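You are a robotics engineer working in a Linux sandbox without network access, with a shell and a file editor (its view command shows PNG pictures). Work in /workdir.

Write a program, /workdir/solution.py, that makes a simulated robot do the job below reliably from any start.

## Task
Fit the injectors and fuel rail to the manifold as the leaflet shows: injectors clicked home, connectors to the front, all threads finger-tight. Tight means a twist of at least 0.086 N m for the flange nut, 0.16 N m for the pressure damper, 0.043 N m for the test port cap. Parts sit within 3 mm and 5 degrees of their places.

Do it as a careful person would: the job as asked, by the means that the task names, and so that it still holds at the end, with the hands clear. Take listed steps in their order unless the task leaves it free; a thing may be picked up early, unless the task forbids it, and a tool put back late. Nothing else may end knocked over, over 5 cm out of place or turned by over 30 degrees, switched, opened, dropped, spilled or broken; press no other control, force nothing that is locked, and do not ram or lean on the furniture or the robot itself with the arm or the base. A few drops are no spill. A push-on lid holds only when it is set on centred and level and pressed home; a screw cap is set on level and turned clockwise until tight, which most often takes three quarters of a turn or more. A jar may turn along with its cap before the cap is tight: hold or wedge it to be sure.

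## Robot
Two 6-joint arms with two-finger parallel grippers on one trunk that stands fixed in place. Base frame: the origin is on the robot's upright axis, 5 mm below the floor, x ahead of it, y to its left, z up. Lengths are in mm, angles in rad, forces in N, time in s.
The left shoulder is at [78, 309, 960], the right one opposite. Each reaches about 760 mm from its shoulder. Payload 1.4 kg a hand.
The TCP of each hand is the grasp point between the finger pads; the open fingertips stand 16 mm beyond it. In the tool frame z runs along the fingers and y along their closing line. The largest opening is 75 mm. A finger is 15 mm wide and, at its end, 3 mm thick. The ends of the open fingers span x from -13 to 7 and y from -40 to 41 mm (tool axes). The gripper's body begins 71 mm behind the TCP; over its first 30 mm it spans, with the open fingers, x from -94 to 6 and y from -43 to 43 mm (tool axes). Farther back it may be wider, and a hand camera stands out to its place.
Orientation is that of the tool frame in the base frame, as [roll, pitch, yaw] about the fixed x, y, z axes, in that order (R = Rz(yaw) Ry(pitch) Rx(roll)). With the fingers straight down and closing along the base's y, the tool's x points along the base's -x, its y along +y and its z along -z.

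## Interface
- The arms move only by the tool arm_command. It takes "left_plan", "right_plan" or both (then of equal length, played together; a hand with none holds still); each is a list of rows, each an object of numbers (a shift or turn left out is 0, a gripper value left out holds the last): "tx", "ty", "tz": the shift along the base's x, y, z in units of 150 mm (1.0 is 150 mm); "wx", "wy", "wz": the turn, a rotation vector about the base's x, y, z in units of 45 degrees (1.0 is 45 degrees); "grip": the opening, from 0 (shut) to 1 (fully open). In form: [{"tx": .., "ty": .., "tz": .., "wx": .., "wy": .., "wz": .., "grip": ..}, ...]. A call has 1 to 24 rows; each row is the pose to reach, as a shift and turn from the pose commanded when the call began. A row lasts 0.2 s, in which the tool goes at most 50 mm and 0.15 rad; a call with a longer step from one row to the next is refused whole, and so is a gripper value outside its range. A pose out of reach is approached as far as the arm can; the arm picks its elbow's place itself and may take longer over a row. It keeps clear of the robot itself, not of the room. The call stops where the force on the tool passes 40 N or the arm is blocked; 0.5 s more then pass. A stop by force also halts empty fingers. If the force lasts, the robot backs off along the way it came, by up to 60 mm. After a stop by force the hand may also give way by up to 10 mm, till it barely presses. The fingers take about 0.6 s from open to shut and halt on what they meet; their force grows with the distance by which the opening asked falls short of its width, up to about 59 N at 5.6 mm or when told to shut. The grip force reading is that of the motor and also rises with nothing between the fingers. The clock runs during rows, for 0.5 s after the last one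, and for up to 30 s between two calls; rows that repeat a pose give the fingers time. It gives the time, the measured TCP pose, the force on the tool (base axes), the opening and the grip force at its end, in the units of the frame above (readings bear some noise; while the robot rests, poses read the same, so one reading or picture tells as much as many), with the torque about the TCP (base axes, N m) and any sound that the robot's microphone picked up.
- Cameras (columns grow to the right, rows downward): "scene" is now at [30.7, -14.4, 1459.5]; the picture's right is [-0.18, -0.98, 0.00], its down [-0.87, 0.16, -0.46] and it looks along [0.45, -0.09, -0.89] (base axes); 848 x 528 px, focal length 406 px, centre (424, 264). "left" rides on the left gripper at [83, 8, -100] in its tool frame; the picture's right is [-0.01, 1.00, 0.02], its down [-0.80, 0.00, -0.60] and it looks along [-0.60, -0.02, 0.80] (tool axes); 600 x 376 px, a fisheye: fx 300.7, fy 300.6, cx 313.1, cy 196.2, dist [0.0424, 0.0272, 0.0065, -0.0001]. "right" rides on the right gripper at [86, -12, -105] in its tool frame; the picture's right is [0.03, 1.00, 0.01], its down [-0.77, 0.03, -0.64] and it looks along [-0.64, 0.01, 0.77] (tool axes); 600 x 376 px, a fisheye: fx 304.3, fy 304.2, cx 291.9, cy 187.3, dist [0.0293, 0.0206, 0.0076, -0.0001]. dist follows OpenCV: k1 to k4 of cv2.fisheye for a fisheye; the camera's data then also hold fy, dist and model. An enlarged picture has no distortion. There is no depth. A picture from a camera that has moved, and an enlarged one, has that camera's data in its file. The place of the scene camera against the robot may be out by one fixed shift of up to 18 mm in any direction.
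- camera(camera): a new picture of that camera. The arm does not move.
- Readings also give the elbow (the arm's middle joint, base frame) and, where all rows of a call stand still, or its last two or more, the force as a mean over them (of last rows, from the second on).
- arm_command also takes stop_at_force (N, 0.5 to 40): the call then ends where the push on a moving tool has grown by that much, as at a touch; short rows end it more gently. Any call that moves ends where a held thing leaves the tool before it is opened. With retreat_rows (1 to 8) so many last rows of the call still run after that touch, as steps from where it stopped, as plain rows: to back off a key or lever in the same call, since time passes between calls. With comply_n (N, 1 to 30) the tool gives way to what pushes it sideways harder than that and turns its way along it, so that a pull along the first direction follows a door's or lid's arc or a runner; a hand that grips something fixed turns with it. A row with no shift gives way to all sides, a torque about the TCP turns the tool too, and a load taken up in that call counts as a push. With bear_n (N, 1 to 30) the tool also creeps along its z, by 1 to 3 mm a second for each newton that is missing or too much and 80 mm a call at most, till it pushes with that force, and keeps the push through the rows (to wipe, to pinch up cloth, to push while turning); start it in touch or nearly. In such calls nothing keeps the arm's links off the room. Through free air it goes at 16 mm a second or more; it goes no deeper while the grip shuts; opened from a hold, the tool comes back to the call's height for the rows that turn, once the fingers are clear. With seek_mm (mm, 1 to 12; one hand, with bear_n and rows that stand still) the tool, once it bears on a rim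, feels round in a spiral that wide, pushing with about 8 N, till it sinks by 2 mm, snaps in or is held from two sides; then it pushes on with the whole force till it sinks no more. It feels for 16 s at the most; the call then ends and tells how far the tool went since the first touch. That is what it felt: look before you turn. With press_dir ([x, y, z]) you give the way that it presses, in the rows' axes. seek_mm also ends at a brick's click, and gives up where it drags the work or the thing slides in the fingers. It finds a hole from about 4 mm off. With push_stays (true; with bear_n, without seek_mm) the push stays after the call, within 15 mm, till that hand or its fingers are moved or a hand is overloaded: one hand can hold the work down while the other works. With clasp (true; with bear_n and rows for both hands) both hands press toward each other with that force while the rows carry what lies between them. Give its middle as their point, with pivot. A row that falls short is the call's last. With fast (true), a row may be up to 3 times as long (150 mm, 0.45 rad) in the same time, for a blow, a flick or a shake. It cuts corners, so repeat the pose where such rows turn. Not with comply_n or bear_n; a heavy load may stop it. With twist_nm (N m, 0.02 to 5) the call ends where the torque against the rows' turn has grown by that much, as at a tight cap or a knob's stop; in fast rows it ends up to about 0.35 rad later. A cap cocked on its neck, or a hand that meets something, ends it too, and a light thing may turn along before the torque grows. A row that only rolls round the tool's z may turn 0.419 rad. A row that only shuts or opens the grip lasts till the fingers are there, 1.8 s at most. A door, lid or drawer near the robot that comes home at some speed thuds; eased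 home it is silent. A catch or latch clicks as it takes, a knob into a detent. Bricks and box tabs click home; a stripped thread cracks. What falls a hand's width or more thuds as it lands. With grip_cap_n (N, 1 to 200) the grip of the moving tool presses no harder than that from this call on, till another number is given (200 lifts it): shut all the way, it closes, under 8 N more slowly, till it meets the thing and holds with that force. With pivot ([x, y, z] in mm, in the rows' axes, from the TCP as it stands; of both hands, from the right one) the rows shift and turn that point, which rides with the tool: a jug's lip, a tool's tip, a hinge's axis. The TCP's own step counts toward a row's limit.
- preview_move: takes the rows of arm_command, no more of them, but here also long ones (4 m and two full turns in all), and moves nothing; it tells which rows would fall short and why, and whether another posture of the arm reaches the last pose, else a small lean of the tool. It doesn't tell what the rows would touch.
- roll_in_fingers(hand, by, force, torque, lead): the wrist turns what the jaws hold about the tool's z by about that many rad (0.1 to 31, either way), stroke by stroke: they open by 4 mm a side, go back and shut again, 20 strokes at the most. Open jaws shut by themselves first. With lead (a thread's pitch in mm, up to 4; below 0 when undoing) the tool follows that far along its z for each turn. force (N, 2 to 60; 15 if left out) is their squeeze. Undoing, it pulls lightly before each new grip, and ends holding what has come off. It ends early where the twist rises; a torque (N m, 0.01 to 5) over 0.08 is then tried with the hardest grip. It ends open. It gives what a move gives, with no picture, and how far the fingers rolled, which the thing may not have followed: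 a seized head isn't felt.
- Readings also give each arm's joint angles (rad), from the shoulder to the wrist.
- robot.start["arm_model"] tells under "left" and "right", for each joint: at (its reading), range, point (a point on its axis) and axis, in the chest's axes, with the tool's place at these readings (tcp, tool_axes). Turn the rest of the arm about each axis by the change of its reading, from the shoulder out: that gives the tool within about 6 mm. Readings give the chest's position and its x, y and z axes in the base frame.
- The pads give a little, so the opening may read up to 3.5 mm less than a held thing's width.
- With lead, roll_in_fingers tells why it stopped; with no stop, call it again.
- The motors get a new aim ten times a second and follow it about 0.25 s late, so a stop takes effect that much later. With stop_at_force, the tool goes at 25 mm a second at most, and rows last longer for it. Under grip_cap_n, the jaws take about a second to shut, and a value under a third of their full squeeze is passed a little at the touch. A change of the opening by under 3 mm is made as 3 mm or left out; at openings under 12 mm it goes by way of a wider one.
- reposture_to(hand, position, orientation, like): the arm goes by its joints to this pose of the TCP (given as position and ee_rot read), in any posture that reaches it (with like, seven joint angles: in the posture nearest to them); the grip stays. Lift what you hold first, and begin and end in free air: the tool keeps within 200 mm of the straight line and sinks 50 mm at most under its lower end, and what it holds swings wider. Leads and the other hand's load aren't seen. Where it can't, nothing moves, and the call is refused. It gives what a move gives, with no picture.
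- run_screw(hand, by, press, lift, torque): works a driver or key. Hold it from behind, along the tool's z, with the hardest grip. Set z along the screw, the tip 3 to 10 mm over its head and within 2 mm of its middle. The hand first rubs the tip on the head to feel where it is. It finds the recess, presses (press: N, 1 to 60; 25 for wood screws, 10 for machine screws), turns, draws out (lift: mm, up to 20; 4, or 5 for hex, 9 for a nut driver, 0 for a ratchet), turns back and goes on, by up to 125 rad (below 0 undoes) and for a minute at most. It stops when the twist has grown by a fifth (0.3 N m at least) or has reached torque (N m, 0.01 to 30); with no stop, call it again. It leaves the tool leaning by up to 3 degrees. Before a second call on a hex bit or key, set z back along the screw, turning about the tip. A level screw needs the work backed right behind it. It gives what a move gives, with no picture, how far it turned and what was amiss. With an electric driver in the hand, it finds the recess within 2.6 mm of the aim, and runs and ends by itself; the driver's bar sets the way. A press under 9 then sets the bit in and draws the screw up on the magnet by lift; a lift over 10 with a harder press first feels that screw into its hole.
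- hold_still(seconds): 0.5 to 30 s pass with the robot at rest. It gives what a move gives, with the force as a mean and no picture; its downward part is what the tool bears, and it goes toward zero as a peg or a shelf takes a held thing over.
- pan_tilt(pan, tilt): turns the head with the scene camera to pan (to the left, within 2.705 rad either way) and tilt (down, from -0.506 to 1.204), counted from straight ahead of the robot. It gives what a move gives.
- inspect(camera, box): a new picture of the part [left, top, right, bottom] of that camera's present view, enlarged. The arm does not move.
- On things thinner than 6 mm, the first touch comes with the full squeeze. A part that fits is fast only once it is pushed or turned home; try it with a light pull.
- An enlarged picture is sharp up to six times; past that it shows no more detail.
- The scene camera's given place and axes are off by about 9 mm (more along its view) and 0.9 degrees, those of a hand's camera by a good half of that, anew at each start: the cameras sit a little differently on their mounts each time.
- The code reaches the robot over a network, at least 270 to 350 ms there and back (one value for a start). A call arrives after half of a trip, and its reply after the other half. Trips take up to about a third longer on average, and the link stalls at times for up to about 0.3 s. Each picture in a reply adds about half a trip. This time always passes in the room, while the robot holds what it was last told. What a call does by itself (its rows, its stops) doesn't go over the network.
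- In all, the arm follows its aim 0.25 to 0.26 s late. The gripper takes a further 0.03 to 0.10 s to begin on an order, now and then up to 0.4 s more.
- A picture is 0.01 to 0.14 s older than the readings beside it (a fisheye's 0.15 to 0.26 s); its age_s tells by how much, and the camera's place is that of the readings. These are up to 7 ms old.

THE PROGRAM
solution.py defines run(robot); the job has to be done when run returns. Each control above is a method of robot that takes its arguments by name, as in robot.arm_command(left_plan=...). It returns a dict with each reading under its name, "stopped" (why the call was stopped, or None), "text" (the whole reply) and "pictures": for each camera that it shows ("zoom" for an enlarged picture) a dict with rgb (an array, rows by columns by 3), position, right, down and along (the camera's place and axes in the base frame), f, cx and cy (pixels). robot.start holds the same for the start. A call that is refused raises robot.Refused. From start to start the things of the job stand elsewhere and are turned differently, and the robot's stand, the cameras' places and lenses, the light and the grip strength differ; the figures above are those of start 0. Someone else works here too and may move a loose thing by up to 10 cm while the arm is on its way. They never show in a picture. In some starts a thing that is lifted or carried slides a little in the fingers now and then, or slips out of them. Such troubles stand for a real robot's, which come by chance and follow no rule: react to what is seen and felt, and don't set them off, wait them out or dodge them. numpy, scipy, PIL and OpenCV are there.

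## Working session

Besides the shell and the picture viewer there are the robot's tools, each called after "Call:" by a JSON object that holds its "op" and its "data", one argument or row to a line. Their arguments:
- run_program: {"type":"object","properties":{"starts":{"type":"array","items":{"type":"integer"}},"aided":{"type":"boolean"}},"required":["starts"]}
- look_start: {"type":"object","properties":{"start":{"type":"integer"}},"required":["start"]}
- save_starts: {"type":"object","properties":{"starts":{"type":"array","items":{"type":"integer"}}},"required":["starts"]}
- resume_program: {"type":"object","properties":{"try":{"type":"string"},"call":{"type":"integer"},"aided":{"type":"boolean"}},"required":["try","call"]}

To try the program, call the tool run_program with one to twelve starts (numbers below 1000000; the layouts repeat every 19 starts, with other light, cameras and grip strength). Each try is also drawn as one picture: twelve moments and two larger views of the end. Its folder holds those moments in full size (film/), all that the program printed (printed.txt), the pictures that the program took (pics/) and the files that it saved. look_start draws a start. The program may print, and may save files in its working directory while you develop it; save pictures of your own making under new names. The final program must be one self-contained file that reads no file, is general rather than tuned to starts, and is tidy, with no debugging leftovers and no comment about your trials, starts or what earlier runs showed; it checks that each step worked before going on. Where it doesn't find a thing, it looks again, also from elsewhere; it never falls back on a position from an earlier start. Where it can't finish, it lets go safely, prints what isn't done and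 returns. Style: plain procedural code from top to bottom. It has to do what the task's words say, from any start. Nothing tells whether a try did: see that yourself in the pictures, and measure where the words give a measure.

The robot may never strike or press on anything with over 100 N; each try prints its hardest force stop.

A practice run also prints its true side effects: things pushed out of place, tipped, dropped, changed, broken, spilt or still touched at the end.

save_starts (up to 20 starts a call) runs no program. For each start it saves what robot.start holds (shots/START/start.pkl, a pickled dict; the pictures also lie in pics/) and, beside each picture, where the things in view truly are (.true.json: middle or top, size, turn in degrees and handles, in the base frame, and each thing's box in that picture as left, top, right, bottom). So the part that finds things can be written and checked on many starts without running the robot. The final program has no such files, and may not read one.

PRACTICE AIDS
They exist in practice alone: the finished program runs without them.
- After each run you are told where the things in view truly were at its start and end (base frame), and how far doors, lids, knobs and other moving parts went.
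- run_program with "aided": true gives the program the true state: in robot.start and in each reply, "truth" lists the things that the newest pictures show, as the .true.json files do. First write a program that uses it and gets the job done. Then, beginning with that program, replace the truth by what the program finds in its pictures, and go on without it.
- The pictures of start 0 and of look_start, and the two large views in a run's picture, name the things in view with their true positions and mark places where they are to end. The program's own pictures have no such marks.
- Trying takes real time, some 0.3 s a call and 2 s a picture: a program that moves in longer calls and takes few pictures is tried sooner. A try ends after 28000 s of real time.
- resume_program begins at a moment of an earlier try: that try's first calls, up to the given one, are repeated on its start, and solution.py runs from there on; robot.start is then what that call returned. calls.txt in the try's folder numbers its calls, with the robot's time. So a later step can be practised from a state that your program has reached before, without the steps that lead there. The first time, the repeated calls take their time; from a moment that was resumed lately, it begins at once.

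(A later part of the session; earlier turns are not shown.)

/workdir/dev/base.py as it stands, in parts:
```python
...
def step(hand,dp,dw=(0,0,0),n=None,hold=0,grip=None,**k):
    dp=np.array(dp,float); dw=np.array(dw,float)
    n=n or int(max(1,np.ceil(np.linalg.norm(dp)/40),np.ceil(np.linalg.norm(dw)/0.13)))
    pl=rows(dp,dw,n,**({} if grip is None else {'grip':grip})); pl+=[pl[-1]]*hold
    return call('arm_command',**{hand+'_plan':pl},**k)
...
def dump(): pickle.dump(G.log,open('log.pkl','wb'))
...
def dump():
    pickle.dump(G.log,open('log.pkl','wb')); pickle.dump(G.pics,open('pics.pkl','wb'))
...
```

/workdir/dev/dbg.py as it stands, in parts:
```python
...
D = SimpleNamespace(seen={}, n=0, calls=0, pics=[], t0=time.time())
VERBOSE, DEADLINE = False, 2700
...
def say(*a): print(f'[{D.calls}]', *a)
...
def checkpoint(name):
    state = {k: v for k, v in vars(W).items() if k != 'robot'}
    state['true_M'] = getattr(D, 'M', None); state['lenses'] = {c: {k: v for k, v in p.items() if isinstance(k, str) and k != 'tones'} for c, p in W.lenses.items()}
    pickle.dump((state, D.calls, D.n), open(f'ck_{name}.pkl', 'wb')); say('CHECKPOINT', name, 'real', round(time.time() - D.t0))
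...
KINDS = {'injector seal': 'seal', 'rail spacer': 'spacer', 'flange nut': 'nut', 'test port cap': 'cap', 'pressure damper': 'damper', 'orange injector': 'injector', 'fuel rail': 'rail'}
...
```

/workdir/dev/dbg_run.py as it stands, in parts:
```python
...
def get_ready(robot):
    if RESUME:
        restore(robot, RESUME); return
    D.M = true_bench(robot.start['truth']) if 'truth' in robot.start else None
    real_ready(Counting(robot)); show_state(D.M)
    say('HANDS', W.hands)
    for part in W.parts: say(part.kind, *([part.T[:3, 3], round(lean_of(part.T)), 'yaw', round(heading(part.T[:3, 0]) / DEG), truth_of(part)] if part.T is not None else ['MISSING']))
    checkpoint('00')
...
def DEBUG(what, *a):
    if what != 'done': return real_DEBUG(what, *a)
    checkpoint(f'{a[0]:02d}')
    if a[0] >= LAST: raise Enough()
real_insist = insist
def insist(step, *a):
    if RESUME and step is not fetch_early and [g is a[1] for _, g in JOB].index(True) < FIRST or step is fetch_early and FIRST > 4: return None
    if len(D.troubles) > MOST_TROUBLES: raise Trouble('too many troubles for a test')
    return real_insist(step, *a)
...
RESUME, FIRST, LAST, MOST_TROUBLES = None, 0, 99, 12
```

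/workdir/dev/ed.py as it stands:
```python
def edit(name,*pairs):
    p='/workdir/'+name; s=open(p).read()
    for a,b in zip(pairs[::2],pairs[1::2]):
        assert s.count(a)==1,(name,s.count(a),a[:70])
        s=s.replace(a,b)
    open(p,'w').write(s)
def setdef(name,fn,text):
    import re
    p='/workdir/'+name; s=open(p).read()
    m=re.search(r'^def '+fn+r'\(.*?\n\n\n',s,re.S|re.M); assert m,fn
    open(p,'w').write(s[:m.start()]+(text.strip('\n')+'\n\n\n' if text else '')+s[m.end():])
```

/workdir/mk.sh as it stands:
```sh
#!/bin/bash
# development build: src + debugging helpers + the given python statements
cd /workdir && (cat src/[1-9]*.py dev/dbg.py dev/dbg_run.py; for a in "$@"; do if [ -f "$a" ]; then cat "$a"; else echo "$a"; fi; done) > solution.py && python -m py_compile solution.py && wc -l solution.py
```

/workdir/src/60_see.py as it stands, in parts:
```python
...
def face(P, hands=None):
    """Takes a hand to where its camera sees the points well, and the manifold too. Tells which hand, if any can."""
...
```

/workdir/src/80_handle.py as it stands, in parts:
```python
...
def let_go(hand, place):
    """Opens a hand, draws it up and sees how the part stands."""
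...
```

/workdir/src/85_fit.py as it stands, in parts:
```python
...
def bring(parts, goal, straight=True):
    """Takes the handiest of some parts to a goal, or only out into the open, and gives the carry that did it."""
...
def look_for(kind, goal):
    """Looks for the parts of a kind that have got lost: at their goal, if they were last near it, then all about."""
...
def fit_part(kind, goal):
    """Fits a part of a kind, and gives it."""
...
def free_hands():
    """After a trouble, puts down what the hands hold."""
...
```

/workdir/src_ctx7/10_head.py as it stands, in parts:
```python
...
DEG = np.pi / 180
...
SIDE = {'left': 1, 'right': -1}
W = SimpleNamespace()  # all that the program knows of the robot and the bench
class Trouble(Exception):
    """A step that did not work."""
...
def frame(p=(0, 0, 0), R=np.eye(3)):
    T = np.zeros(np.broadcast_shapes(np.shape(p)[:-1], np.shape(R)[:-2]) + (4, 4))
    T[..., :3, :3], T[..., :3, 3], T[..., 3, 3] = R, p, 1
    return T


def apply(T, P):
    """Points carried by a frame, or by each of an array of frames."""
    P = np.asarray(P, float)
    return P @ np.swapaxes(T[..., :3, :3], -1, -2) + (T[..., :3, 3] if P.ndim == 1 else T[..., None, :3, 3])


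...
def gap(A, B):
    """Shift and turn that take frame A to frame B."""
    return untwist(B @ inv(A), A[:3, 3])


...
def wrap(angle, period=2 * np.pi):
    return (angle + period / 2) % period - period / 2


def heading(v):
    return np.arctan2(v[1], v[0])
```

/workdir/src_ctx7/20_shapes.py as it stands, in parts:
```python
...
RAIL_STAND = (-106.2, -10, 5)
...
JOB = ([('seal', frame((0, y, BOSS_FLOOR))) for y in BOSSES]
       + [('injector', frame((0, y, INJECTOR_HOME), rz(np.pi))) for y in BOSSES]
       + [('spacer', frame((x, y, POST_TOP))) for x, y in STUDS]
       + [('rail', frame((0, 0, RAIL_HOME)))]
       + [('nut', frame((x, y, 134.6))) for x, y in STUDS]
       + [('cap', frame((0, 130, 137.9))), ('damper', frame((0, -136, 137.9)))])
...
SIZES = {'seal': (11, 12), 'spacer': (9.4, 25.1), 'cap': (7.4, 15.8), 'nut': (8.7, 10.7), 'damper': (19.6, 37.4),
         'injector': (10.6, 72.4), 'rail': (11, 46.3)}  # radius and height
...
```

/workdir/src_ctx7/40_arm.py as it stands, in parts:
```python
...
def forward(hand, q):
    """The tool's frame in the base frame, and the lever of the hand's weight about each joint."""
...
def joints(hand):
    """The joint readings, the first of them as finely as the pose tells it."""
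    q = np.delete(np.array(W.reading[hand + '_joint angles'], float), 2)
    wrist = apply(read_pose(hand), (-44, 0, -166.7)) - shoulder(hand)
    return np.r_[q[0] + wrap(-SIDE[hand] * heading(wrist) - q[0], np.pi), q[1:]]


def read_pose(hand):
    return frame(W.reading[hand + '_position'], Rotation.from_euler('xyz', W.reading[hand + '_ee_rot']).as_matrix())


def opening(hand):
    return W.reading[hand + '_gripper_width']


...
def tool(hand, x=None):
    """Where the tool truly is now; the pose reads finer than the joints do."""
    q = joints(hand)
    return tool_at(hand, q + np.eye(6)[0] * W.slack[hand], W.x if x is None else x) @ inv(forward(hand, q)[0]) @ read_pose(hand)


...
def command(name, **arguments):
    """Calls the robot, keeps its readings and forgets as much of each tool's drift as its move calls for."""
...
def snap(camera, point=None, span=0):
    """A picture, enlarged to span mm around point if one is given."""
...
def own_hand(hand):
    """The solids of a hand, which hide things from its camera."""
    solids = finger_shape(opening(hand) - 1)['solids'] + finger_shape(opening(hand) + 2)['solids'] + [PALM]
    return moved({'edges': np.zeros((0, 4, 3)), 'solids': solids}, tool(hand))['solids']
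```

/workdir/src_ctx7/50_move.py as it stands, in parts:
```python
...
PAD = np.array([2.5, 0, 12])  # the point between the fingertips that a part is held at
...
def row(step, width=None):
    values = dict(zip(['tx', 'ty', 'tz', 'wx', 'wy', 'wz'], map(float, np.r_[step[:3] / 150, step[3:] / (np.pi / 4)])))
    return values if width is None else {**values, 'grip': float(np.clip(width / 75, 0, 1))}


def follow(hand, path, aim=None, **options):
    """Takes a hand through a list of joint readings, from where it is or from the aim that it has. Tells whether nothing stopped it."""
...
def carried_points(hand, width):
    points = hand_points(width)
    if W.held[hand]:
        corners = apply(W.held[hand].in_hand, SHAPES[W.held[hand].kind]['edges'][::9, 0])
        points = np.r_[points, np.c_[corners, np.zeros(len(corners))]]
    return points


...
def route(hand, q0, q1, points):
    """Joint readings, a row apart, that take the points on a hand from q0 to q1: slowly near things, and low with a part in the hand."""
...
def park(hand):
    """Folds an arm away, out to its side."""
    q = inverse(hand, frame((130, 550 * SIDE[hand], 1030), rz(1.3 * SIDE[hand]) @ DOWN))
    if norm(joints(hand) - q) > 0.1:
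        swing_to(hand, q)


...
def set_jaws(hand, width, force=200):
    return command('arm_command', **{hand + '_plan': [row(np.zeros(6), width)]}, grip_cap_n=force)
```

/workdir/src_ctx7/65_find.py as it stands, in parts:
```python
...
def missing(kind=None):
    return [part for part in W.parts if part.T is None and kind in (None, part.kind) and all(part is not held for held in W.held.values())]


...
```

```bash
cd /workdir && python - <<'E'
exec(open('/workdir/dev/ed.py').read())
edit('dev/dbg_run.py', "    if RESUME and step is not fetch_early and", "    if step is park: return real_insist(step, *a)\n    if RESUME and step is not fetch_early and")
E
cat > dev/x_drop.py <<'E'
X = SimpleNamespace(armed=False, n=0, last=None)
real_swing = swing_to
def slim(pic): return {**{k: v for k, v in pic.items() if isinstance(k, str) and k not in ('tones', 'rgb')}, 'jpg': cv2.imencode('.jpg', pic['rgb'], [cv2.IMWRITE_JPEG_QUALITY, 95])[1]}
def true_list(kind):
    return [(apply(inv(D.M), t['centre']), t) for t in D.truth if KINDS.get(t['name']) == kind]
def swing_to(hand, q, width=None):
    part = W.held[hand]
    if not (X.armed and part and part.carry.final): return real_swing(hand, q, width)
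    X.armed = False
    path = route(hand, joints(hand), q, carried_points(hand, opening(hand)))
    k = int(X.rnd.integers(min(3, len(path) - 1), len(path))); w = opening(hand) + 8
    if k > 18: follow(hand, path[:k - 10]); path = path[k - 10:]; k = 10
    start = read_pose(hand)
    command('arm_command', **{hand + '_plan': [row(gap(start, forward(hand, p)[0]), w if i >= k else None) for i, p in enumerate(path[:k + 2])]})
    set_jaws(hand, 0, 10); X.last = part; X.at = apply(tool(hand), PAD); X.k = f'{k}/{len(path)}'
    raise Trouble('forced drop')
def overview():
    for hand in SIDE: park(hand)
    snap('scene'); truth = D.truth
    return snap('scene', np.array([-20, 0, 20.0]), 400), truth
def drop_once(kind, goal):
    """True if the part was dropped"""
    X.last = None
    for _ in range(3):
        try:
            free_hands(); look_for(kind, goal)
            if missing(kind): say('XLOST', kind); return False
            before, t0 = overview(); X.armed = True
            fit_part(kind, goal)
        except Trouble as e: DEBUG('trouble', e)
        if X.last is not None: break
    X.armed = False
    if X.last is None: say('XSTUCK', kind); return False
    free_hands(); X.n += 1
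    after, t1 = overview(); old = [t['centre'] for t in t0]
    new = [t for t in t1 if min(norm(np.subtract(t['centre'], c)) for c in old) > 4]
    pics = []
    for t in new:
        p = apply(inv(D.M), t['centre'])
        say('XDROP', X.n, kind, X.k, 'at', X.at.round(), '->', t['name'], p.round(), 'tilt', t.get('tilt'), 'yaw', round(wrap(t['yaw'] - heading(D.M[:3, 0]) / DEG, 360)), 'foot', round(t['foot_top_z'][0] - D.M[2, 3]))
        if KINDS.get(t['name']) == kind and p[2] > -5 and (t['foot_top_z'][0] - D.M[2, 3] > 2 or kind == 'rail'):
            for h in W.hands:
                try:
                    if face(p + X.rnd.normal(size=(20, 3)) * 4, [h]): pics.append(({**slim(snap(h) if kind == 'rail' else snap(h, p, 70 + SIZES[kind][1]))}, own_hand(h)))
                except Trouble: pass
    if not new: say('XDROP', X.n, kind, X.k, 'at', X.at.round(), '-> unseen')
    pickle.dump(dict(kind=kind, before=slim(before), after=slim(after), new=new, pics=pics), open(f'drop{X.n:02d}.pkl', 'wb')); checkpoint(f'd{X.n:02d}')
    return True
def tries(step, *a):
    for _ in range(3):
        try: free_hands(); return step(*a)
        except Trouble as e:
            DEBUG('trouble', e)
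            if 'to be found' in str(e): break
    say('XFAIL', step.__name__, a[0] if isinstance(a[0], str) else '')
def forget(): W.parts = [p for p in W.parts if p.T is not None]
def real_run(robot):
    get_ready(robot); X.rnd = np.random.default_rng(int(abs(W.x[0]) * 100))
    for k, (kind, goal) in enumerate(JOB[:11]):
        if k == 4:
            for part in W.parts:
                if part.kind not in ('seal', 'injector', 'rail'): tries(fetch_early, part, dict(JOB)[part.kind])
        if k in (7, 9): drop_once(kind, goal)
        tries(fit_part, kind, goal); forget(); checkpoint(f'{k + 1:02d}')
    for kind, goal in JOB[:11:-1]:
        for _ in range(2):
            if time.time() - D.t0 < DEADLINE - 900 and not drop_once(kind, goal): break
        tries(look_for, kind, goal)
        if missing(kind): say('XLOST', kind)
        forget()
    rail = [p for p in W.parts if p.kind == 'rail'][0]; rail.home = False
    let_go(bring([rail], frame(RAIL_STAND)).hand, frame(RAIL_STAND)); checkpoint('back')
    drop_once(*JOB[10])
E
./mk.sh "DEADLINE=5000" dev/x_drop.py
```

```text
2149 solution.py
```

Call:
{"op": "run_program", "data": {
  "starts": [95,96,97,98,99,100,101,102,103,104,105,106],
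  "aided": true
}}

```text
start 95: the program ran to its end; ended at 2054 s after 1127 calls; force stops 0; side effects: none; picture: runs/050_start95/film.png
truly, at the start (base frame, mm): injector seal middle [549.0, -347.0, 751.0], turned -7.0 degrees; injector seal middle [390.0, -427.0, 751.0], turned 133.0 degrees; injector seal middle [348.0, 160.0, 751.0], turned -17.0 degrees; injector seal middle [418.0, 372.0, 751.0], turned -152.0 degrees; fuel rail middle [432.0, -40.0, 774.0], turned -86.0 degrees; rail spacer middle [597.0, -385.0, 758.0], turned 137.0 degrees; orange injector middle [449.0, 209.0, 787.0], turned -156.0 degrees; orange injector middle [497.0, 212.0, 787.0], turned -168.0 degrees; orange injector middle [540.0, 214.0, 787.0], turned -150.0 degrees; orange injector middle [588.0, 218.0, 787.0], turned -164.0 degrees; flange nut middle [486.0, 303.0, 751.0], turned -73.0 degrees; flange nut middle [560.0, -289.0, 751.0], turned 144.0 degrees; pressure damper middle [678.0, -424.0, 764.0], turned -84.0 degrees; test port cap middle [569.0, 342.0, 753.0], turned 171.0 degrees
truly, at the end (base frame, mm): injector seal middle [527.0, -172.0, 799.0], turned -27.0 degrees; injector seal middle [522.0, -84.0, 799.0], turned -178.0 degrees; injector seal middle [510.0, 92.0, 799.0], turned 34.0 degrees; injector seal middle [515.0, 4.0, 799.0], turned 158.0 degrees; fuel rail middle [396.0, -49.0, 789.0], turned -71.0 degrees; rail spacer middle [741.0, 77.0, 758.0], turned -115.0 degrees; rail spacer middle [551.0, 51.0, 862.0], turned 178.0 degrees; orange injector middle [513.0, -84.0, 822.0], turned -88.0 degrees; orange injector middle [519.0, -172.0, 822.0], turned -87.0 degrees; orange injector middle [502.0, 91.0, 822.0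], turned -86.0 degrees; orange injector middle [507.0, 3.0, 822.0], turned -86.0 degrees; flange nut middle [457.0, -73.0, 751.0], turned -172.0 degrees; pressure damper middle [424.0, -357.0, 764.0], turned 145.0 degrees; test port cap middle [393.0, 72.0, 753.0], turned 33.0 degrees; leaflet middle [846.0, -77.0, 878.0], turned -94.0 degrees
[1126] FAILED Trouble('the rail is no longer where it was') ['real_run:2148', 'bring:1738', 'look_again:1466', 'lose:1449']
[1127] RESULT home 9 real 2628 cpu 425 robot 2051.8 troubles 24

start 96: the program ran to its end; ended at 1808 s after 1030 calls; force stops 0; side effects: none; picture: runs/050_start96/film.png
truly, at the start (base frame, mm): injector seal middle [436.0, -148.0, 745.0], turned -172.0 degrees; injector seal middle [651.0, -125.0, 745.0], turned -173.0 degrees; injector seal middle [263.0, -486.0, 745.0], turned -64.0 degrees; injector seal middle [689.0, -4.0, 745.0], turned 76.0 degrees; fuel rail middle [386.0, -313.0, 767.0], turned -134.0 degrees; rail spacer middle [182.0, -569.0, 751.0], turned 84.0 degrees; rail spacer middle [340.0, -276.0, 751.0], turned -21.0 degrees; orange injector middle [582.0, -159.0, 781.0], turned 156.0 degrees; orange injector middle [617.0, -192.0, 781.0], turned 144.0 degrees; orange injector middle [647.0, -223.0, 781.0], turned 162.0 degrees; orange injector middle [682.0, -256.0, 781.0], turned 148.0 degrees; flange nut middle [509.0, -121.0, 744.0], turned -77.0 degrees; pressure damper middle [331.0, -582.0, 757.0], turned -37.0 degrees; test port cap middle [449.0, -541.0, 747.0], turned -110.0 degrees
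truly, at the end (base frame, mm): injector seal middle [475.0, -345.0, 793.0], turned -163.0 degrees; injector seal middle [413.0, -409.0, 793.0], turned 128.0 degrees; injector seal middle [536.0, -282.0, 793.0], turned 126.0 degrees; injector seal middle [352.0, -472.0, 793.0], turned 87.0 degrees; fuel rail middle [409.0, -322.0, 769.0], turned -131.0 degrees; rail spacer middle [532.0, -340.0, 855.0], turned 64.0 degrees; rail spacer middle [409.0, -467.0, 855.0], turned -138.0 degrees; orange injector middle [469.0, -340.0, 816.0], turned -133.0 degrees; orange injector middle [407.0, -403.0, 816.0], turned -133.0 degrees; orange injector middle [530.0, -277.0, 816.0], turned -132.0 degrees; orange injector middle [201.0, -577.0, 748.0], turned -16.0 degrees; flange nut middle [509.0, -256.0, 744.0], turned -55.0 degrees; pressure damper middle [231.0, -698.0, 757.0], turned 126.0 degrees; test port cap middle [461.0, -405.0, 765.0], turned -134.0 degrees; leaflet middle [629.0, -666.0, 871.0], turned -140.0 degrees
[1030] RESULT home 9 real 2358 cpu 322 robot 1806.2 troubles 25

start 97: the program ran to its end; ended at 1991 s after 1034 calls; force stops 0; side effects: none; picture: runs/050_start97/film.png
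truly, at the start (base frame, mm): injector seal middle [504.0, 194.0, 738.0], turned 0.0 degrees; injector seal middle [323.0, -443.0, 738.0], turned -85.0 degrees; injector seal middle [317.0, -249.0, 738.0], turned -5.0 degrees; injector seal middle [697.0, 116.0, 738.0], turned -57.0 degrees; fuel rail middle [398.0, -132.0, 760.0], turned -97.0 degrees; rail spacer middle [362.0, -502.0, 744.0], turned 119.0 degrees; rail spacer middle [493.0, -368.0, 744.0], turned 19.0 degrees; orange injector middle [406.0, 130.0, 741.0], turned -132.0 degrees; orange injector middle [507.0, 105.0, 774.0], turned -179.0 degrees; orange injector middle [550.0, 99.0, 774.0], turned -161.0 degrees; orange injector middle [598.0, 94.0, 774.0], turned -175.0 degrees; flange nut middle [543.0, 240.0, 737.0], turned 86.0 degrees; flange nut middle [495.0, -515.0, 737.0], turned 12.0 degrees; pressure damper middle [367.0, -366.0, 751.0], turned -75.0 degrees; test port cap middle [456.0, 207.0, 740.0], turned 55.0 degrees
truly, at the end (base frame, mm): injector seal middle [478.0, -191.0, 786.0], turned -31.0 degrees; injector seal middle [498.0, -16.0, 786.0], turned -114.0 degrees; injector seal middle [488.0, -104.0, 786.0], turned 37.0 degrees; injector seal middle [467.0, -278.0, 786.0], turned 144.0 degrees; fuel rail middle [396.0, -131.0, 770.0], turned -97.0 degrees; rail spacer middle [510.0, -240.0, 848.0], turned 151.0 degrees; rail spacer middle [531.0, -65.0, 848.0], turned 52.0 degrees; orange injector middle [525.0, -141.0, 760.0], turned 48.0 degrees; orange injector middle [490.0, -16.0, 809.0], turned -95.0 degrees; orange injector middle [480.0, -103.0, 809.0], turned -97.0 degrees; orange injector middle [469.0, -190.0, 809.0], turned -96.0 degrees; flange nut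 middle [485.0, -227.0, 756.0], turned 172.0 degrees; flange nut middle [519.0, -401.0, 739.0], turned -129.0 degrees; test port cap middle [571.0, 254.0, 739.0], turned 88.0 degrees
[1033] FAILED Trouble('the arm was stopped on its way') ['real_run:2148', 'bring:1744', 'set_down:1639', 'travel:862', 'swing_to:2084', 'swing_to:847']
[1034] RESULT home 9 real 2446 cpu 358 robot 1989.8 troubles 18

start 98: the program ran to its end; ended at 1906 s after 1068 calls; force stops 0; side effects: none; picture: runs/050_start98/film.png
truly, at the start (base frame, mm): injector seal middle [484.0, -213.0, 740.0], turned 88.0 degrees; injector seal middle [602.0, 254.0, 740.0], turned -10.0 degrees; injector seal middle [421.0, 415.0, 740.0], turned -143.0 degrees; injector seal middle [454.0, -291.0, 740.0], turned -98.0 degrees; fuel rail middle [378.0, 51.0, 762.0], turned -86.0 degrees; rail spacer middle [638.0, -45.0, 746.0], turned -128.0 degrees; rail spacer middle [452.0, -189.0, 746.0], turned 179.0 degrees; orange injector middle [394.0, 300.0, 776.0], turned -156.0 degrees; orange injector middle [441.0, 304.0, 776.0], turned -168.0 degrees; orange injector middle [485.0, 306.0, 776.0], turned -150.0 degrees; orange injector middle [532.0, 310.0, 776.0], turned -164.0 degrees; flange nut middle [598.0, 325.0, 739.0], turned -94.0 degrees; flange nut middle [564.0, 417.0, 739.0], turned 171.0 degrees; pressure damper middle [350.0, -276.0, 753.0], turned 172.0 degrees; test port cap middle [332.0, -125.0, 742.0], turned 165.0 degrees
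truly, at the end (base frame, mm): injector seal middle [474.0, -80.0, 788.0], turned 140.0 degrees; injector seal middle [461.0, 95.0, 788.0], turned -30.0 degrees; injector seal middle [455.0, 183.0, 788.0], turned 176.0 degrees; injector seal middle [467.0, 8.0, 788.0], turned 53.0 degrees; fuel rail middle [424.0, 54.0, 757.0], turned -88.0 degrees; rail spacer middle [496.0, 142.0, 850.0], turned -154.0 degrees; orange injector middle [459.0, 7.0, 811.0], turned -86.0 degrees; orange injector middle [447.0, 183.0, 811.0], turned -86.0 degrees; orange injector middle [453.0, 95.0, 811.0], turned -86.0 degrees; orange injector middle [465.0, -80.0, 811.0], turned -86.0 degrees; flange nut middle [681.0, 102.0, 741.0], turned -68.0 degrees; flange nut middle [633.0, 136.0, 741.0], turned 10.0 degrees; pressure damper middle [497.0, -5.0, 806.0], turned 128.0 degrees; test port cap middle [271.0, 318.0, 741.0], turned 89.0 degrees; leaflet middle [793.0, 98.0, 867.0], turned -74.0 degrees
[1068] RESULT home 9 real 2302 cpu 316 robot 1904.3 troubles 19

start 99: the program ran to its end; ended at 2220 s after 1166 calls; force stops 0; side effects: none; picture: runs/050_start99/film.png
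truly, at the start (base frame, mm): injector seal middle [435.0, -188.0, 749.0], turned -23.0 degrees; injector seal middle [370.0, -321.0, 749.0], turned 144.0 degrees; injector seal middle [607.0, 305.0, 749.0], turned -89.0 degrees; injector seal middle [453.0, -264.0, 749.0], turned 109.0 degrees; fuel rail middle [331.0, 50.0, 771.0], turned -91.0 degrees; rail spacer middle [620.0, -113.0, 755.0], turned -72.0 degrees; orange injector middle [367.0, 297.0, 785.0], turned -161.0 degrees; orange injector middle [415.0, 297.0, 785.0], turned -173.0 degrees; orange injector middle [458.0, 296.0, 785.0], turned -155.0 degrees; orange injector middle [506.0, 296.0, 785.0], turned -169.0 degrees; flange nut middle [568.0, 496.0, 748.0], turned 116.0 degrees; flange nut middle [360.0, 474.0, 748.0], turned -111.0 degrees; pressure damper middle [566.0, -135.0, 761.0], turned -78.0 degrees; test port cap middle [389.0, 456.0, 751.0], turned -155.0 degrees
truly, at the end (base frame, mm): injector seal middle [415.0, -88.0, 797.0], turned 37.0 degrees; injector seal middle [417.0, 0.0, 797.0], turned 3.0 degrees; injector seal middle [419.0, 176.0, 797.0], turned -70.0 degrees; injector seal middle [418.0, 88.0, 797.0], turned 158.0 degrees; fuel rail middle [384.0, 53.0, 766.0], turned -96.0 degrees; rail spacer middle [454.0, -44.0, 859.0], turned -29.0 degrees; rail spacer middle [457.0, 132.0, 859.0], turned -43.0 degrees; orange injector middle [410.0, 176.0, 820.0], turned -91.0 degrees; orange injector middle [409.0, 88.0, 820.0], turned -89.0 degrees; orange injector middle [408.0, 0.0, 820.0], turned -91.0 degrees; orange injector middle [412.0, 250.0, 756.0], turned -82.0 degrees; flange nut middle [495.0, -49.0, 758.0], turned 172.0 degrees; flange nut middle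 [360.0, 474.0, 748.0], turned -111.0 degrees; pressure damper middle [296.0, -352.0, 762.0], turned -40.0 degrees; test port cap middle [421.0, 201.0, 770.0], turned 167.0 degrees; leaflet middle [792.0, 67.0, 875.0], turned -91.0 degrees
[1166] RESULT home 9 real 2752 cpu 447 robot 2218.6 troubles 20

start 100: the program ran to its end; ended at 1726 s after 920 calls; force stops 0; side effects: inj cap is still touched; picture: runs/050_start100/film.png
truly, at the start (base frame, mm): injector seal middle [240.0, 166.0, 747.0], turned -115.0 degrees; injector seal middle [493.0, -232.0, 747.0], turned -37.0 degrees; injector seal middle [320.0, 494.0, 747.0], turned -32.0 degrees; injector seal middle [265.0, 35.0, 747.0], turned -7.0 degrees; fuel rail middle [341.0, 11.0, 770.0], turned -86.0 degrees; rail spacer middle [295.0, -182.0, 754.0], turned -71.0 degrees; rail spacer middle [675.0, -262.0, 754.0], turned 133.0 degrees; orange injector middle [356.0, 260.0, 783.0], turned -156.0 degrees; orange injector middle [403.0, 264.0, 783.0], turned -168.0 degrees; orange injector middle [447.0, 267.0, 783.0], turned -150.0 degrees; orange injector middle [494.0, 271.0, 783.0], turned -164.0 degrees; flange nut middle [466.0, 339.0, 747.0], turned 105.0 degrees; flange nut middle [427.0, -222.0, 747.0], turned 160.0 degrees; pressure damper middle [572.0, -277.0, 760.0], turned 55.0 degrees; test port cap middle [363.0, -365.0, 749.0], turned -59.0 degrees
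truly, at the end (base frame, mm): injector seal middle [438.0, -120.0, 796.0], turned 145.0 degrees; injector seal middle [431.0, -32.0, 795.0], turned 163.0 degrees; injector seal middle [425.0, 56.0, 795.0], turned -92.0 degrees; injector seal middle [418.0, 144.0, 795.0], turned -17.0 degrees; fuel rail middle [339.0, 10.0, 766.0], turned -85.0 degrees; rail spacer middle [459.0, 102.0, 858.0], turned -32.0 degrees; rail spacer middle [472.0, -72.0, 858.0], turned 139.0 degrees; orange injector middle [409.0, 143.0, 818.0], turned -85.0 degrees; orange injector middle [423.0, -32.0, 818.0], turned -85.0 degrees; orange injector middle [416.0, 56.0, 818.0], turned -86.0 degrees; orange injector middle [458.0, 133.0, 806.0], turned 75.0 degrees; flange nut middle [466.0, 339.0, 747.0], turned 105.0 degrees; flange nut middle [450.0, -196.0, 747.0], turned -150.0 degrees; pressure damper middle [367.0, -342.0, 760.0], turned -32.0 degrees; test port cap middle [130.0, 31.0, 147.0], turned -73.0 degrees; leaflet middle [742.0, 92.0, 874.0], turned -90.0 degrees
[920] RESULT home 9 real 2423 cpu 368 robot 1724.2 troubles 18

start 101: the program ran to its end; ended at 1962 s after 1049 calls; force stops 0; side effects: none; picture: runs/050_start101/film.png
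truly, at the start (base frame, mm): injector seal middle [301.0, -426.0, 744.0], turned -5.0 degrees; injector seal middle [328.0, -563.0, 744.0], turned -116.0 degrees; injector seal middle [376.0, -508.0, 744.0], turned -22.0 degrees; injector seal middle [439.0, 296.0, 744.0], turned 175.0 degrees; fuel rail middle [378.0, -165.0, 766.0], turned -94.0 degrees; rail spacer middle [504.0, -391.0, 750.0], turned 67.0 degrees; rail spacer middle [638.0, 38.0, 750.0], turned -120.0 degrees; orange injector middle [426.0, 80.0, 780.0], turned -164.0 degrees; orange injector middle [474.0, 77.0, 780.0], turned -176.0 degrees; orange injector middle [517.0, 74.0, 780.0], turned -158.0 degrees; orange injector middle [565.0, 72.0, 780.0], turned -172.0 degrees; flange nut middle [308.0, -181.0, 743.0], turned 100.0 degrees; flange nut middle [700.0, -540.0, 743.0], turned -102.0 degrees; pressure damper middle [600.0, -272.0, 756.0], turned -59.0 degrees; test port cap middle [642.0, -258.0, 746.0], turned 147.0 degrees
truly, at the end (base frame, mm): injector seal middle [466.0, -132.0, 792.0], turned 106.0 degrees; injector seal middle [472.0, -44.0, 792.0], turned -45.0 degrees; injector seal middle [461.0, -220.0, 792.0], turned 27.0 degrees; injector seal middle [455.0, -308.0, 792.0], turned -37.0 degrees; fuel rail middle [436.0, -159.0, 765.0], turned -86.0 degrees; rail spacer middle [507.0, -90.0, 854.0], turned 157.0 degrees; rail spacer middle [559.0, -194.0, 824.0], turned -120.0 degrees; orange injector middle [463.0, -44.0, 815.0], turned -92.0 degrees; orange injector middle [458.0, -132.0, 815.0], turned -92.0 degrees; orange injector middle [453.0, -219.0, 815.0], turned -92.0 degrees; orange injector middle [501.0, -178.0, 766.0], turned -105.0 degrees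; flange nut middle [405.0, -226.0, 743.0], turned 89.0 degrees; flange nut middle [622.0, -403.0, 743.0], turned -50.0 degrees; pressure damper middle [334.0, -493.0, 757.0], turned 84.0 degrees; test port cap middle [552.0, -102.0, 753.0], turned -94.0 degrees; leaflet middle [788.0, -155.0, 870.0], turned -94.0 degrees
[1049] RESULT home 8 real 2394 cpu 335 robot 1959.8 troubles 19

start 102: the program ran to its end; ended at 2187 s after 1155 calls; force stops 0; side effects: inj damper on the floor; picture: runs/050_start102/film.png
truly, at the start (base frame, mm): injector seal middle [329.0, 380.0, 748.0], turned 106.0 degrees; injector seal middle [626.0, -213.0, 748.0], turned 153.0 degrees; injector seal middle [301.0, -44.0, 748.0], turned -58.0 degrees; injector seal middle [302.0, 285.0, 748.0], turned 14.0 degrees; fuel rail middle [360.0, -16.0, 771.0], turned -92.0 degrees; rail spacer middle [390.0, -446.0, 755.0], turned -64.0 degrees; rail spacer middle [464.0, -428.0, 755.0], turned 104.0 degrees; orange injector middle [402.0, 230.0, 784.0], turned -162.0 degrees; orange injector middle [450.0, 228.0, 784.0], turned -174.0 degrees; orange injector middle [493.0, 226.0, 784.0], turned -156.0 degrees; orange injector middle [541.0, 225.0, 784.0], turned -170.0 degrees; flange nut middle [408.0, 379.0, 747.0], turned -108.0 degrees; flange nut middle [721.0, 114.0, 747.0], turned 28.0 degrees; pressure damper middle [431.0, -234.0, 761.0], turned 65.0 degrees; test port cap middle [486.0, -363.0, 750.0], turned 38.0 degrees
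truly, at the end (base frame, mm): injector seal middle [451.0, 107.0, 796.0], turned -88.0 degrees; injector seal middle [442.0, -157.0, 796.0], turned 162.0 degrees; injector seal middle [448.0, 19.0, 796.0], turned 71.0 degrees; injector seal middle [444.0, -69.0, 796.0], turned -146.0 degrees; fuel rail middle [414.0, -11.0, 768.0], turned -88.0 degrees; rail spacer middle [482.0, -114.0, 859.0], turned 13.0 degrees; rail spacer middle [486.0, 62.0, 859.0], turned 164.0 degrees; orange injector middle [436.0, -68.0, 819.0], turned -92.0 degrees; orange injector middle [442.0, 107.0, 819.0], turned -92.0 degrees; orange injector middle [439.0, 20.0, 819.0], turned -93.0 degrees; orange injector middle [383.0, -120.0, 752.0], turned 29.0 degrees; flange nut middle [383.0, -51.0, 747.0], turned -28.0 degrees; flange nut middle [506.0, -202.0, 755.0], turned -174.0 degrees; pressure damper middle [-79.0, -364.0, 21.0], turned 69.0 degrees; leaflet middle [788.0, -143.0, 875.0], turned -98.0 degrees
[1155] RESULT home 9 real 2717 cpu 418 robot 2185.7 troubles 18

start 103: the program ran to its end; ended at 2331 s after 1240 calls; force stops 0; side effects: none; picture: runs/050_start103/film.png
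truly, at the start (base frame, mm): injector seal middle [405.0, -382.0, 747.0], turned -121.0 degrees; injector seal middle [433.0, 222.0, 747.0], turned 111.0 degrees; injector seal middle [348.0, 357.0, 747.0], turned 163.0 degrees; injector seal middle [382.0, 296.0, 747.0], turned -119.0 degrees; fuel rail middle [405.0, -87.0, 769.0], turned -87.0 degrees; rail spacer middle [781.0, -357.0, 753.0], turned 79.0 degrees; rail spacer middle [462.0, -362.0, 753.0], turned -106.0 degrees; orange injector middle [389.0, 143.0, 751.0], turned 7.0 degrees; orange injector middle [472.0, 165.0, 783.0], turned -169.0 degrees; orange injector middle [515.0, 167.0, 783.0], turned -151.0 degrees; orange injector middle [563.0, 170.0, 783.0], turned -165.0 degrees; flange nut middle [348.0, 170.0, 746.0], turned -129.0 degrees; flange nut middle [664.0, -119.0, 746.0], turned -1.0 degrees; pressure damper middle [694.0, -275.0, 760.0], turned -163.0 degrees
truly, at the end (base frame, mm): injector seal middle [489.0, -44.0, 795.0], turned 16.0 degrees; injector seal middle [484.0, 44.0, 795.0], turned 131.0 degrees; injector seal middle [499.0, -219.0, 795.0], turned -77.0 degrees; injector seal middle [494.0, -132.0, 795.0], turned 130.0 degrees; fuel rail middle [434.0, -83.0, 778.0], turned -87.0 degrees; rail spacer middle [639.0, -398.0, 750.0], turned 111.0 degrees; rail spacer middle [525.0, 2.0, 857.0], turned -66.0 degrees; orange injector middle [491.0, -220.0, 818.0], turned -86.0 degrees; orange injector middle [481.0, -44.0, 818.0], turned -87.0 degrees; orange injector middle [475.0, 43.0, 818.0], turned -85.0 degrees; orange injector middle [486.0, -132.0, 818.0], turned -86.0 degrees; flange nut middle [348.0, 170.0, 746.0], turned -129.0 degrees; flange nut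 middle [521.0, -214.0, 793.0], turned 89.0 degrees; pressure damper middle [482.0, -480.0, 760.0], turned -20.0 degrees; test port cap middle [357.0, -225.0, 748.0], turned 22.0 degrees; leaflet middle [841.0, -5.0, 874.0], turned -90.0 degrees
[1240] RESULT home 9 real 2902 cpu 547 robot 2329.7 troubles 20

start 104: the program ran to its end; ended at 2294 s after 1090 calls; force stops 0; side effects: inj damper on the floor; picture: runs/050_start104/film.png
truly, at the start (base frame, mm): injector seal middle [328.0, -454.0, 741.0], turned 167.0 degrees; injector seal middle [422.0, 298.0, 741.0], turned 20.0 degrees; injector seal middle [334.0, 119.0, 741.0], turned -90.0 degrees; injector seal middle [674.0, 178.0, 741.0], turned -118.0 degrees; fuel rail middle [345.0, -88.0, 764.0], turned -97.0 degrees; rail spacer middle [535.0, -497.0, 748.0], turned -102.0 degrees; rail spacer middle [488.0, -320.0, 748.0], turned -149.0 degrees; orange injector middle [389.0, 156.0, 777.0], turned 83.0 degrees; orange injector middle [455.0, 149.0, 777.0], turned -179.0 degrees; orange injector middle [498.0, 143.0, 777.0], turned -161.0 degrees; orange injector middle [545.0, 138.0, 777.0], turned -175.0 degrees; flange nut middle [331.0, 252.0, 741.0], turned 118.0 degrees; flange nut middle [458.0, -431.0, 741.0], turned -61.0 degrees; pressure damper middle [330.0, -313.0, 754.0], turned -28.0 degrees; test port cap middle [517.0, -387.0, 743.0], turned -124.0 degrees
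truly, at the end (base frame, mm): injector seal middle [435.0, -60.0, 789.0], turned -133.0 degrees; injector seal middle [445.0, 28.0, 789.0], turned 39.0 degrees; injector seal middle [425.0, -147.0, 790.0], turned -131.0 degrees; injector seal middle [414.0, -234.0, 790.0], turned -172.0 degrees; fuel rail middle [380.0, -78.0, 759.0], turned -91.0 degrees; rail spacer middle [478.0, -21.0, 852.0], turned -52.0 degrees; orange injector middle [417.0, -146.0, 813.0], turned -97.0 degrees; orange injector middle [427.0, -59.0, 813.0], turned -97.0 degrees; orange injector middle [437.0, 29.0, 813.0], turned -99.0 degrees; orange injector middle [459.0, -91.0, 771.0], turned 63.0 degrees; flange nut middle [331.0, 252.0, 741.0], turned 118.0 degrees; flange nut middle [396.0, -391.0, 741.0], turned 117.0 degrees; test port cap middle [510.0, -102.0, 751.0], turned -11.0 degrees; leaflet middle [750.0, -179.0, 868.0], turned -88.0 degrees
[1090] RESULT home 8 real 2909 cpu 561 robot 2292.2 troubles 19

start 105: the program ran to its end; ended at 1848 s after 1027 calls; force stops 0; side effects: none; picture: runs/050_start105/film.png
truly, at the start (base frame, mm): injector seal middle [348.0, 184.0, 746.0], turned 176.0 degrees; injector seal middle [536.0, -239.0, 746.0], turned -123.0 degrees; injector seal middle [641.0, -339.0, 746.0], turned -37.0 degrees; injector seal middle [357.0, 289.0, 746.0], turned -33.0 degrees; fuel rail middle [419.0, -32.0, 768.0], turned -86.0 degrees; rail spacer middle [474.0, -375.0, 752.0], turned -155.0 degrees; orange injector middle [435.0, 217.0, 782.0], turned -156.0 degrees; orange injector middle [482.0, 221.0, 782.0], turned -168.0 degrees; orange injector middle [526.0, 224.0, 782.0], turned -150.0 degrees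; orange injector middle [573.0, 228.0, 782.0], turned -164.0 degrees; flange nut middle [632.0, 188.0, 745.0], turned 139.0 degrees; flange nut middle [419.0, -341.0, 745.0], turned -18.0 degrees; pressure damper middle [470.0, -290.0, 759.0], turned 1.0 degrees; test port cap middle [349.0, 382.0, 748.0], turned -111.0 degrees
truly, at the end (base frame, mm): injector seal middle [496.0, 101.0, 794.0], turned 167.0 degrees; injector seal middle [509.0, -75.0, 794.0], turned 87.0 degrees; injector seal middle [515.0, -163.0, 794.0], turned -44.0 degrees; injector seal middle [502.0, 13.0, 794.0], turned 26.0 degrees; fuel rail middle [454.0, -30.0, 772.0], turned -86.0 degrees; rail spacer middle [538.0, 59.0, 856.0], turned 13.0 degrees; rail spacer middle [597.0, -211.0, 757.0], turned 146.0 degrees; orange injector middle [500.0, -76.0, 817.0], turned -85.0 degrees; orange injector middle [488.0, 100.0, 817.0], turned -86.0 degrees; orange injector middle [494.0, 12.0, 817.0], turned -87.0 degrees; orange injector middle [507.0, -163.0, 817.0], turned -87.0 degrees; flange nut middle [637.0, 206.0, 745.0], turned 128.0 degrees; flange nut middle [545.0, -352.0, 747.0], turned 166.0 degrees; pressure damper middle [484.0, -382.0, 759.0], turned -3.0 degrees; test port cap middle [558.0, 375.0, 747.0], turned -153.0 degrees; leaflet middle [876.0, 126.0, 872.0], turned -89.0 degrees
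[1027] RESULT home 9 real 2321 cpu 326 robot 1845.6 troubles 21

start 106: the program ran to its end; ended at 1555 s after 849 calls; force stops 0; side effects: none; picture: runs/050_start106/film.png
truly, at the start (base frame, mm): injector seal middle [554.0, -57.0, 750.0], turned -62.0 degrees; injector seal middle [436.0, 606.0, 750.0], turned -124.0 degrees; injector seal middle [382.0, 523.0, 750.0], turned -86.0 degrees; injector seal middle [527.0, 250.0, 750.0], turned 75.0 degrees; fuel rail middle [288.0, 184.0, 772.0], turned -95.0 degrees; rail spacer middle [532.0, 203.0, 756.0], turned -87.0 degrees; rail spacer middle [527.0, 33.0, 756.0], turned -177.0 degrees; orange injector middle [345.0, 427.0, 786.0], turned -165.0 degrees; orange injector middle [392.0, 423.0, 786.0], turned -177.0 degrees; orange injector middle [436.0, 418.0, 786.0], turned -159.0 degrees; orange injector middle [483.0, 414.0, 786.0], turned -173.0 degrees; flange nut middle [254.0, 493.0, 749.0], turned 25.0 degrees; flange nut middle [304.0, -196.0, 749.0], turned -41.0 degrees; pressure damper middle [532.0, -17.0, 762.0], turned 75.0 degrees; test port cap middle [262.0, -94.0, 752.0], turned 137.0 degrees; carb cleaner can middle [727.0, -415.0, 852.0], turned -114.0 degrees
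truly, at the end (base frame, mm): injector seal middle [361.0, 39.0, 798.0], turned -122.0 degrees; injector seal middle [377.0, 214.0, 798.0], turned 76.0 degrees; injector seal middle [386.0, 302.0, 798.0], turned -117.0 degrees; injector seal middle [369.0, 126.0, 798.0], turned 65.0 degrees; fuel rail middle [328.0, 177.0, 767.0], turned -95.0 degrees; rail spacer middle [420.0, 254.0, 860.0], turned -88.0 degrees; rail spacer middle [403.0, 79.0, 860.0], turned 15.0 degrees; orange injector middle [369.0, 215.0, 821.0], turned -93.0 degrees; orange injector middle [378.0, 303.0, 821.0], turned -97.0 degrees; orange injector middle [361.0, 127.0, 821.0], turned -95.0 degrees; orange injector middle [426.0, 165.0, 772.0], turned -90.0 degrees; flange nut middle [419.0, 373.0, 749.0], turned 80.0 degrees; flange nut middle [304.0, -196.0, 749.0], turned -41.0 degrees; pressure damper middle [454.0, 251.0, 775.0], turned 0.0 degrees; test port cap middle [446.0, 439.0, 751.0], turned -29.0 degrees
[849] RESULT home 9 real 1949 cpu 253 robot 1553.3 troubles 19
```

```bash
cd /workdir && cat > dev/drops.sh <<'E'
for d in runs/$1_*; do n=${d##*start}; grep -E "XDROP|XLOST|XSTUCK|XFAIL" $d/log.txt | sed -E "s/ +/ /g; s/\[ /[/g; s/([0-9])\.([] ])/\1\2/g; s/XDROP //; s/(orange|rail|test port|pressure|flange|fuel) (injector|spacer|cap|damper|nut|rail) \[/\2 [/; s/ [0-9]+\/[0-9]+ at//; s/^/$n /"; done
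E
bash dev/drops.sh 050 | awk '{ if ($3 ~ /^X/) printf " %s", $3; else { printf "\n%s", $0 } }' | sed -E 's/ \[[0-9]+\] / /; s/-> [a-z]+ /-> /; s/ yaw -?[0-9]+//' | sort -k3,3 -s
```

```text
100 5 cap [-33 29 160] -> [38 -87 117] tilt 1 foot 104
100 5 cap [-33 29 160] -> [-296 40 -594] tilt 90 foot -602 XLOST XLOST
101 5 cap [49 106 175] -> seal [-1 132 54] tilt 0 foot 48
101 5 cap [49 106 175] -> [83 80 15] tilt 90 foot 5 XLOST XLOST
102 4 cap [-0 129 173] -> [-8 116 142] tilt 1 foot 134 XLOST XLOST
103 5 cap [-47 12 119] -> [-137 75 7] tilt 90 foot -2
103 6 cap [-100 -59 74] -> [-142 -130 7] tilt 90 foot -3
104 4 cap [105 -56 107] -> [78 -300 8] tilt 90 foot 0
104 5 cap [66 37 136] -> [79 11 16] tilt 0 foot 8 XLOST
105 5 cap [-39 324 40] -> [-128 381 7] tilt 90 foot -3
105 6 cap [68 371 47] -> [80 402 7] tilt 90 foot -3
106 5 cap [28 -15 163] -> [-120 215 7] tilt 90 foot -2
106 6 cap [61 282 51] -> [49 273 7] tilt 90 foot -2
95 4 cap [9 145 159] -> [-118 120 8] tilt 180 foot 0 XLOST XLOST
96 5 cap [10 119 174] -> unseen
96 6 cap [51 28 130] -> XLOST
97 5 cap [-17 227 129] -> [-90 83 7] tilt 90 foot -2
97 6 cap [23 382 41] -> [38 409 7] tilt 90 foot -1
98 5 cap [-21 13 164] -> [-80 -40 9] tilt 103 foot -1
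98 6 cap [-12 135 173] -> [-59 138 8] tilt 0 foot 0
99 5 cap [9 191 152] -> [-9 207 13] tilt 90 foot -3
99 5 cap [9 191 152] -> [-44 160 8] tilt 180 foot 0
99 6 cap [-13 195 154] -> [1 158 27] tilt 180 foot 19 XLOST
100 3 damper [4 -136 185] -> [-106 -369 19] tilt 96 foot -7
100 3 damper [4 -136 185] -> [-160 -426 8] tilt 0 foot 0
100 4 damper [-77 -319 54] -> [-85 -349 19] tilt 96 foot -10
101 3 damper [81 -111 154] -> seal [-1 132 54] tilt 0 foot 48
101 3 damper [81 -111 154] -> seal [0 -44 54] tilt 0 foot 48
101 3 damper [81 -111 154] -> [36 89 116] tilt 1 foot 104
101 3 damper [81 -111 154] -> [170 -139 18] tilt 178 foot -1
101 4 damper [5 -152 196] -> [-108 -325 19] tilt 96 foot -11
102 3 damper [-1 -183 186] -> [-513 -358 -721] tilt 178 foot -741 XLOST XLOST
103 3 damper [121 -172 99] -> [68 -219 19] tilt 96 foot -6
103 4 damper [-39 -371 40] -> [-30 -391 19] tilt 98 foot -8
104 3 damper [-15 -160 190] -> [-435 -203 -721] tilt 178 foot -740 XLOST XLOST
105 3 damper [-34 -225 80] -> [-99 -258 18] tilt 178 foot -1
105 4 damper [-50 -335 49] -> [-46 -348 19] tilt 98 foot -11
106 3 damper [31 -145 172] -> [0 -531 19] tilt 95 foot -7
106 4 damper [38 -24 163] -> [73 86 31] tilt 102 foot 2
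95 2 damper [103 -294 54] -> [47 -344 19] tilt 178 foot 0
95 3 damper [3 -197 72] -> [-90 -230 19] tilt 178 foot -1
96 3 damper [32 -175 161] -> unseen
96 4 damper [72 -347 45] -> unseen
97 3 damper [-66 -212 98] -> seal [-0 -44 54] tilt 0 foot 48
97 3 damper [-66 -212 98] -> [-137 -208 18] tilt 178 foot -1
97 4 damper [-6 -293 44] -> [95 -235 19] tilt 95 foot -7
98 3 damper [-39 -219 115] -> [-45 -312 19] tilt 178 foot -1
98 4 damper [42 -77 179] -> [28 -59 72] tilt 112 foot 40 XLOST
99 3 damper [116 -162 103] -> [73 -433 19] tilt 95 foot -7
99 4 damper [-17 -350 44] -> seal [0 -43 54] tilt 1 foot 48
99 4 damper [-17 -350 44] -> [-115 -397 19] tilt 96 foot -8
100 1 injector [85 55 155] -> [39 119 65] tilt 98 foot 41 XFAIL
101 1 injector [65 -16 157] -> [37 1 28] tilt 90 foot 16 XFAIL
102 1 injector [14 -103 186] -> [-58 -99 10] tilt 90 foot -2 XFAIL
103 1 injector [-2 -132 140] -> [-3 -124 78] tilt 0 foot 41
104 1 injector [20 -50 196] -> [27 16 36] tilt 90 foot 15 XFAIL
105 1 injector [91 162 139] -> [130 214 13] tilt 90 foot -3
105 1 injector [91 162 139] -> [146 227 5] tilt 0 foot 0
106 1 injector [56 -50 187] -> [54 0 27] tilt 51 foot -11 XFAIL
95 1 injector [10 -98 162] -> [-84 -114 10] tilt 90 foot -2 XSTUCK XFAIL XFAIL
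96 1 injector [98 166 160] -> [143 213 9] tilt 90 foot -3 XFAIL
97 1 injector [17 -18 173] -> [41 12 28] tilt 90 foot 16 XFAIL
98 1 injector [90 90 153] -> [40 214 11] tilt 77 foot -12
99 1 injector [83 50 173] -> [132 -74 12] tilt 0 foot 0
99 1 injector [83 50 173] -> [6 191 21] tilt 115 foot -5 XFAIL
100 6 nut [3 -193 134] -> [-4 -231 6] tilt 0 foot 0
100 7 nut [10 -199 109] -> [8 -209 6] tilt 0 foot 0
101 6 nut [-6 -57 176] -> [-47 -44 5] tilt 180 foot 0
101 7 nut [148 -179 56] -> [173 -215 5] tilt 0 foot 0
102 5 nut [9 -35 162] -> [39 -88 117] tilt 180 foot 104
102 5 nut [9 -35 162] -> [37 87 117] tilt 0 foot 104
102 5 nut [9 -35 162] -> [-62 -29 5] tilt 180 foot 0
102 5 nut [9 -35 162] -> [-513 -358 -721] tilt 178 foot -741
102 6 nut [13 -123 177] -> [39 -88 117] tilt 180 foot 104
102 6 nut [13 -123 177] -> [66 -176 13] tilt 0 foot 8 XLOST
103 7 nut [44 -110 172] -> [23 -128 52] tilt 61 foot 42 XLOST XLOST
104 6 nut [58 -142 126] -> [58 -220 6] tilt 0 foot 0
104 7 nut [49 -125 149] -> [1 -289 6] tilt 0 foot 0
105 7 nut [39 -88 168] -> [-13 -242 5] tilt 0 foot 0
105 8 nut [21 -162 168] -> [17 -323 7] tilt 103 foot -5
106 7 nut [-41 239 79] -> [-79 278 5] tilt 0 foot 0
106 8 nut [18 152 174] -> [27 205 5] tilt 180 foot 0
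95 5 nut [36 -183 75] -> [-10 -269 8] tilt 103 foot -2
95 6 nut [9 48 141] -> [-64 -29 6] tilt 0 foot 0
96 7 nut [-25 112 168] -> [-39 132 5] tilt 0 foot 0
96 8 nut [87 -85 110] -> unseen
97 7 nut [65 -198 75] -> [66 -247 7] tilt 103 foot -5
97 8 nut [39 -88 170] -> [11 -78 24] tilt 0 foot 19 XLOST
98 7 nut [103 37 123] -> [174 72 7] tilt 103 foot -2
98 8 nut [85 -13 131] -> [219 35 7] tilt 103 foot -5
99 7 nut [40 -86 169] -> [79 -91 15] tilt 103 foot 6 XLOST XLOST
100 8 rail [-47 -10 129] -> seal [-1 133 54] tilt 0 foot 48
100 8 rail [-47 -10 129] -> [-89 4 25] tilt 22 foot -8
101 8 rail [-15 0 156] -> [-29 15 27] tilt 9 foot -8
101 8 rail [-15 0 156] -> [-55 -54 5] tilt 179 foot 0
101 8 rail [-15 0 156] -> [83 80 15] tilt 90 foot 5
102 7 rail [-32 2 145] -> [-33 12 26] tilt 3 foot -3
102 7 rail [-32 2 145] -> [-39 48 7] tilt 90 foot -1
103 8 rail [2 2 155] -> [-57 8 37] tilt 35 foot 0
103 8 rail [2 2 155] -> [23 -128 52] tilt 61 foot 42
104 8 rail [-50 2 130] -> [-53 19 24] tilt 0 foot 0
105 9 rail [3 3 155] -> [-52 5 32] tilt 110 foot -4
106 9 rail [-32 -5 143] -> [-46 2 23] tilt 0 foot 0 XFAIL
96 9 rail [-0 -0 152] -> [-64 15 30] tilt 90 foot 0
98 9 rail [4 -5 154] -> [-41 5 23] tilt 0 foot 0
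98 9 rail [4 -5 154] -> [129 -73 12] tilt 180 foot 0
98 9 rail [4 -5 154] -> [-175 279 7] tilt 90 foot -2
99 8 rail [-30 -6 147] -> [-34 9 23] tilt 0 foot 0
100 2 spacer [164 -199 54] -> [205 -234 13] tilt 0 foot 0
101 2 spacer [65 -53 157] -> [96 -11 86] tilt 0 foot 74 XFAIL
102 2 spacer [33 -277 46] -> [44 -317 10] tilt 90 foot -4
103 2 spacer [61 -166 100] -> [131 -318 9] tilt 90 foot -1 XFAIL
104 2 spacer [42 -94 179] -> [69 -80 18] tilt 90 foot 6 XFAIL
105 2 spacer [34 -147 135] -> [78 -186 17] tilt 91 foot 6 XFAIL
106 2 spacer [69 -95 166] -> [138 -106 12] tilt 180 foot 0
96 2 spacer [-37 7 107] -> [-67 57 9] tilt 90 foot -2
97 2 spacer [25 -183 77] -> [12 -224 12] tilt 0 foot 0
98 2 spacer [66 -91 166] -> [101 -93 86] tilt 0 foot 74 XFAIL
99 2 spacer [70 -184 74] -> [58 -223 9] tilt 90 foot -4
```

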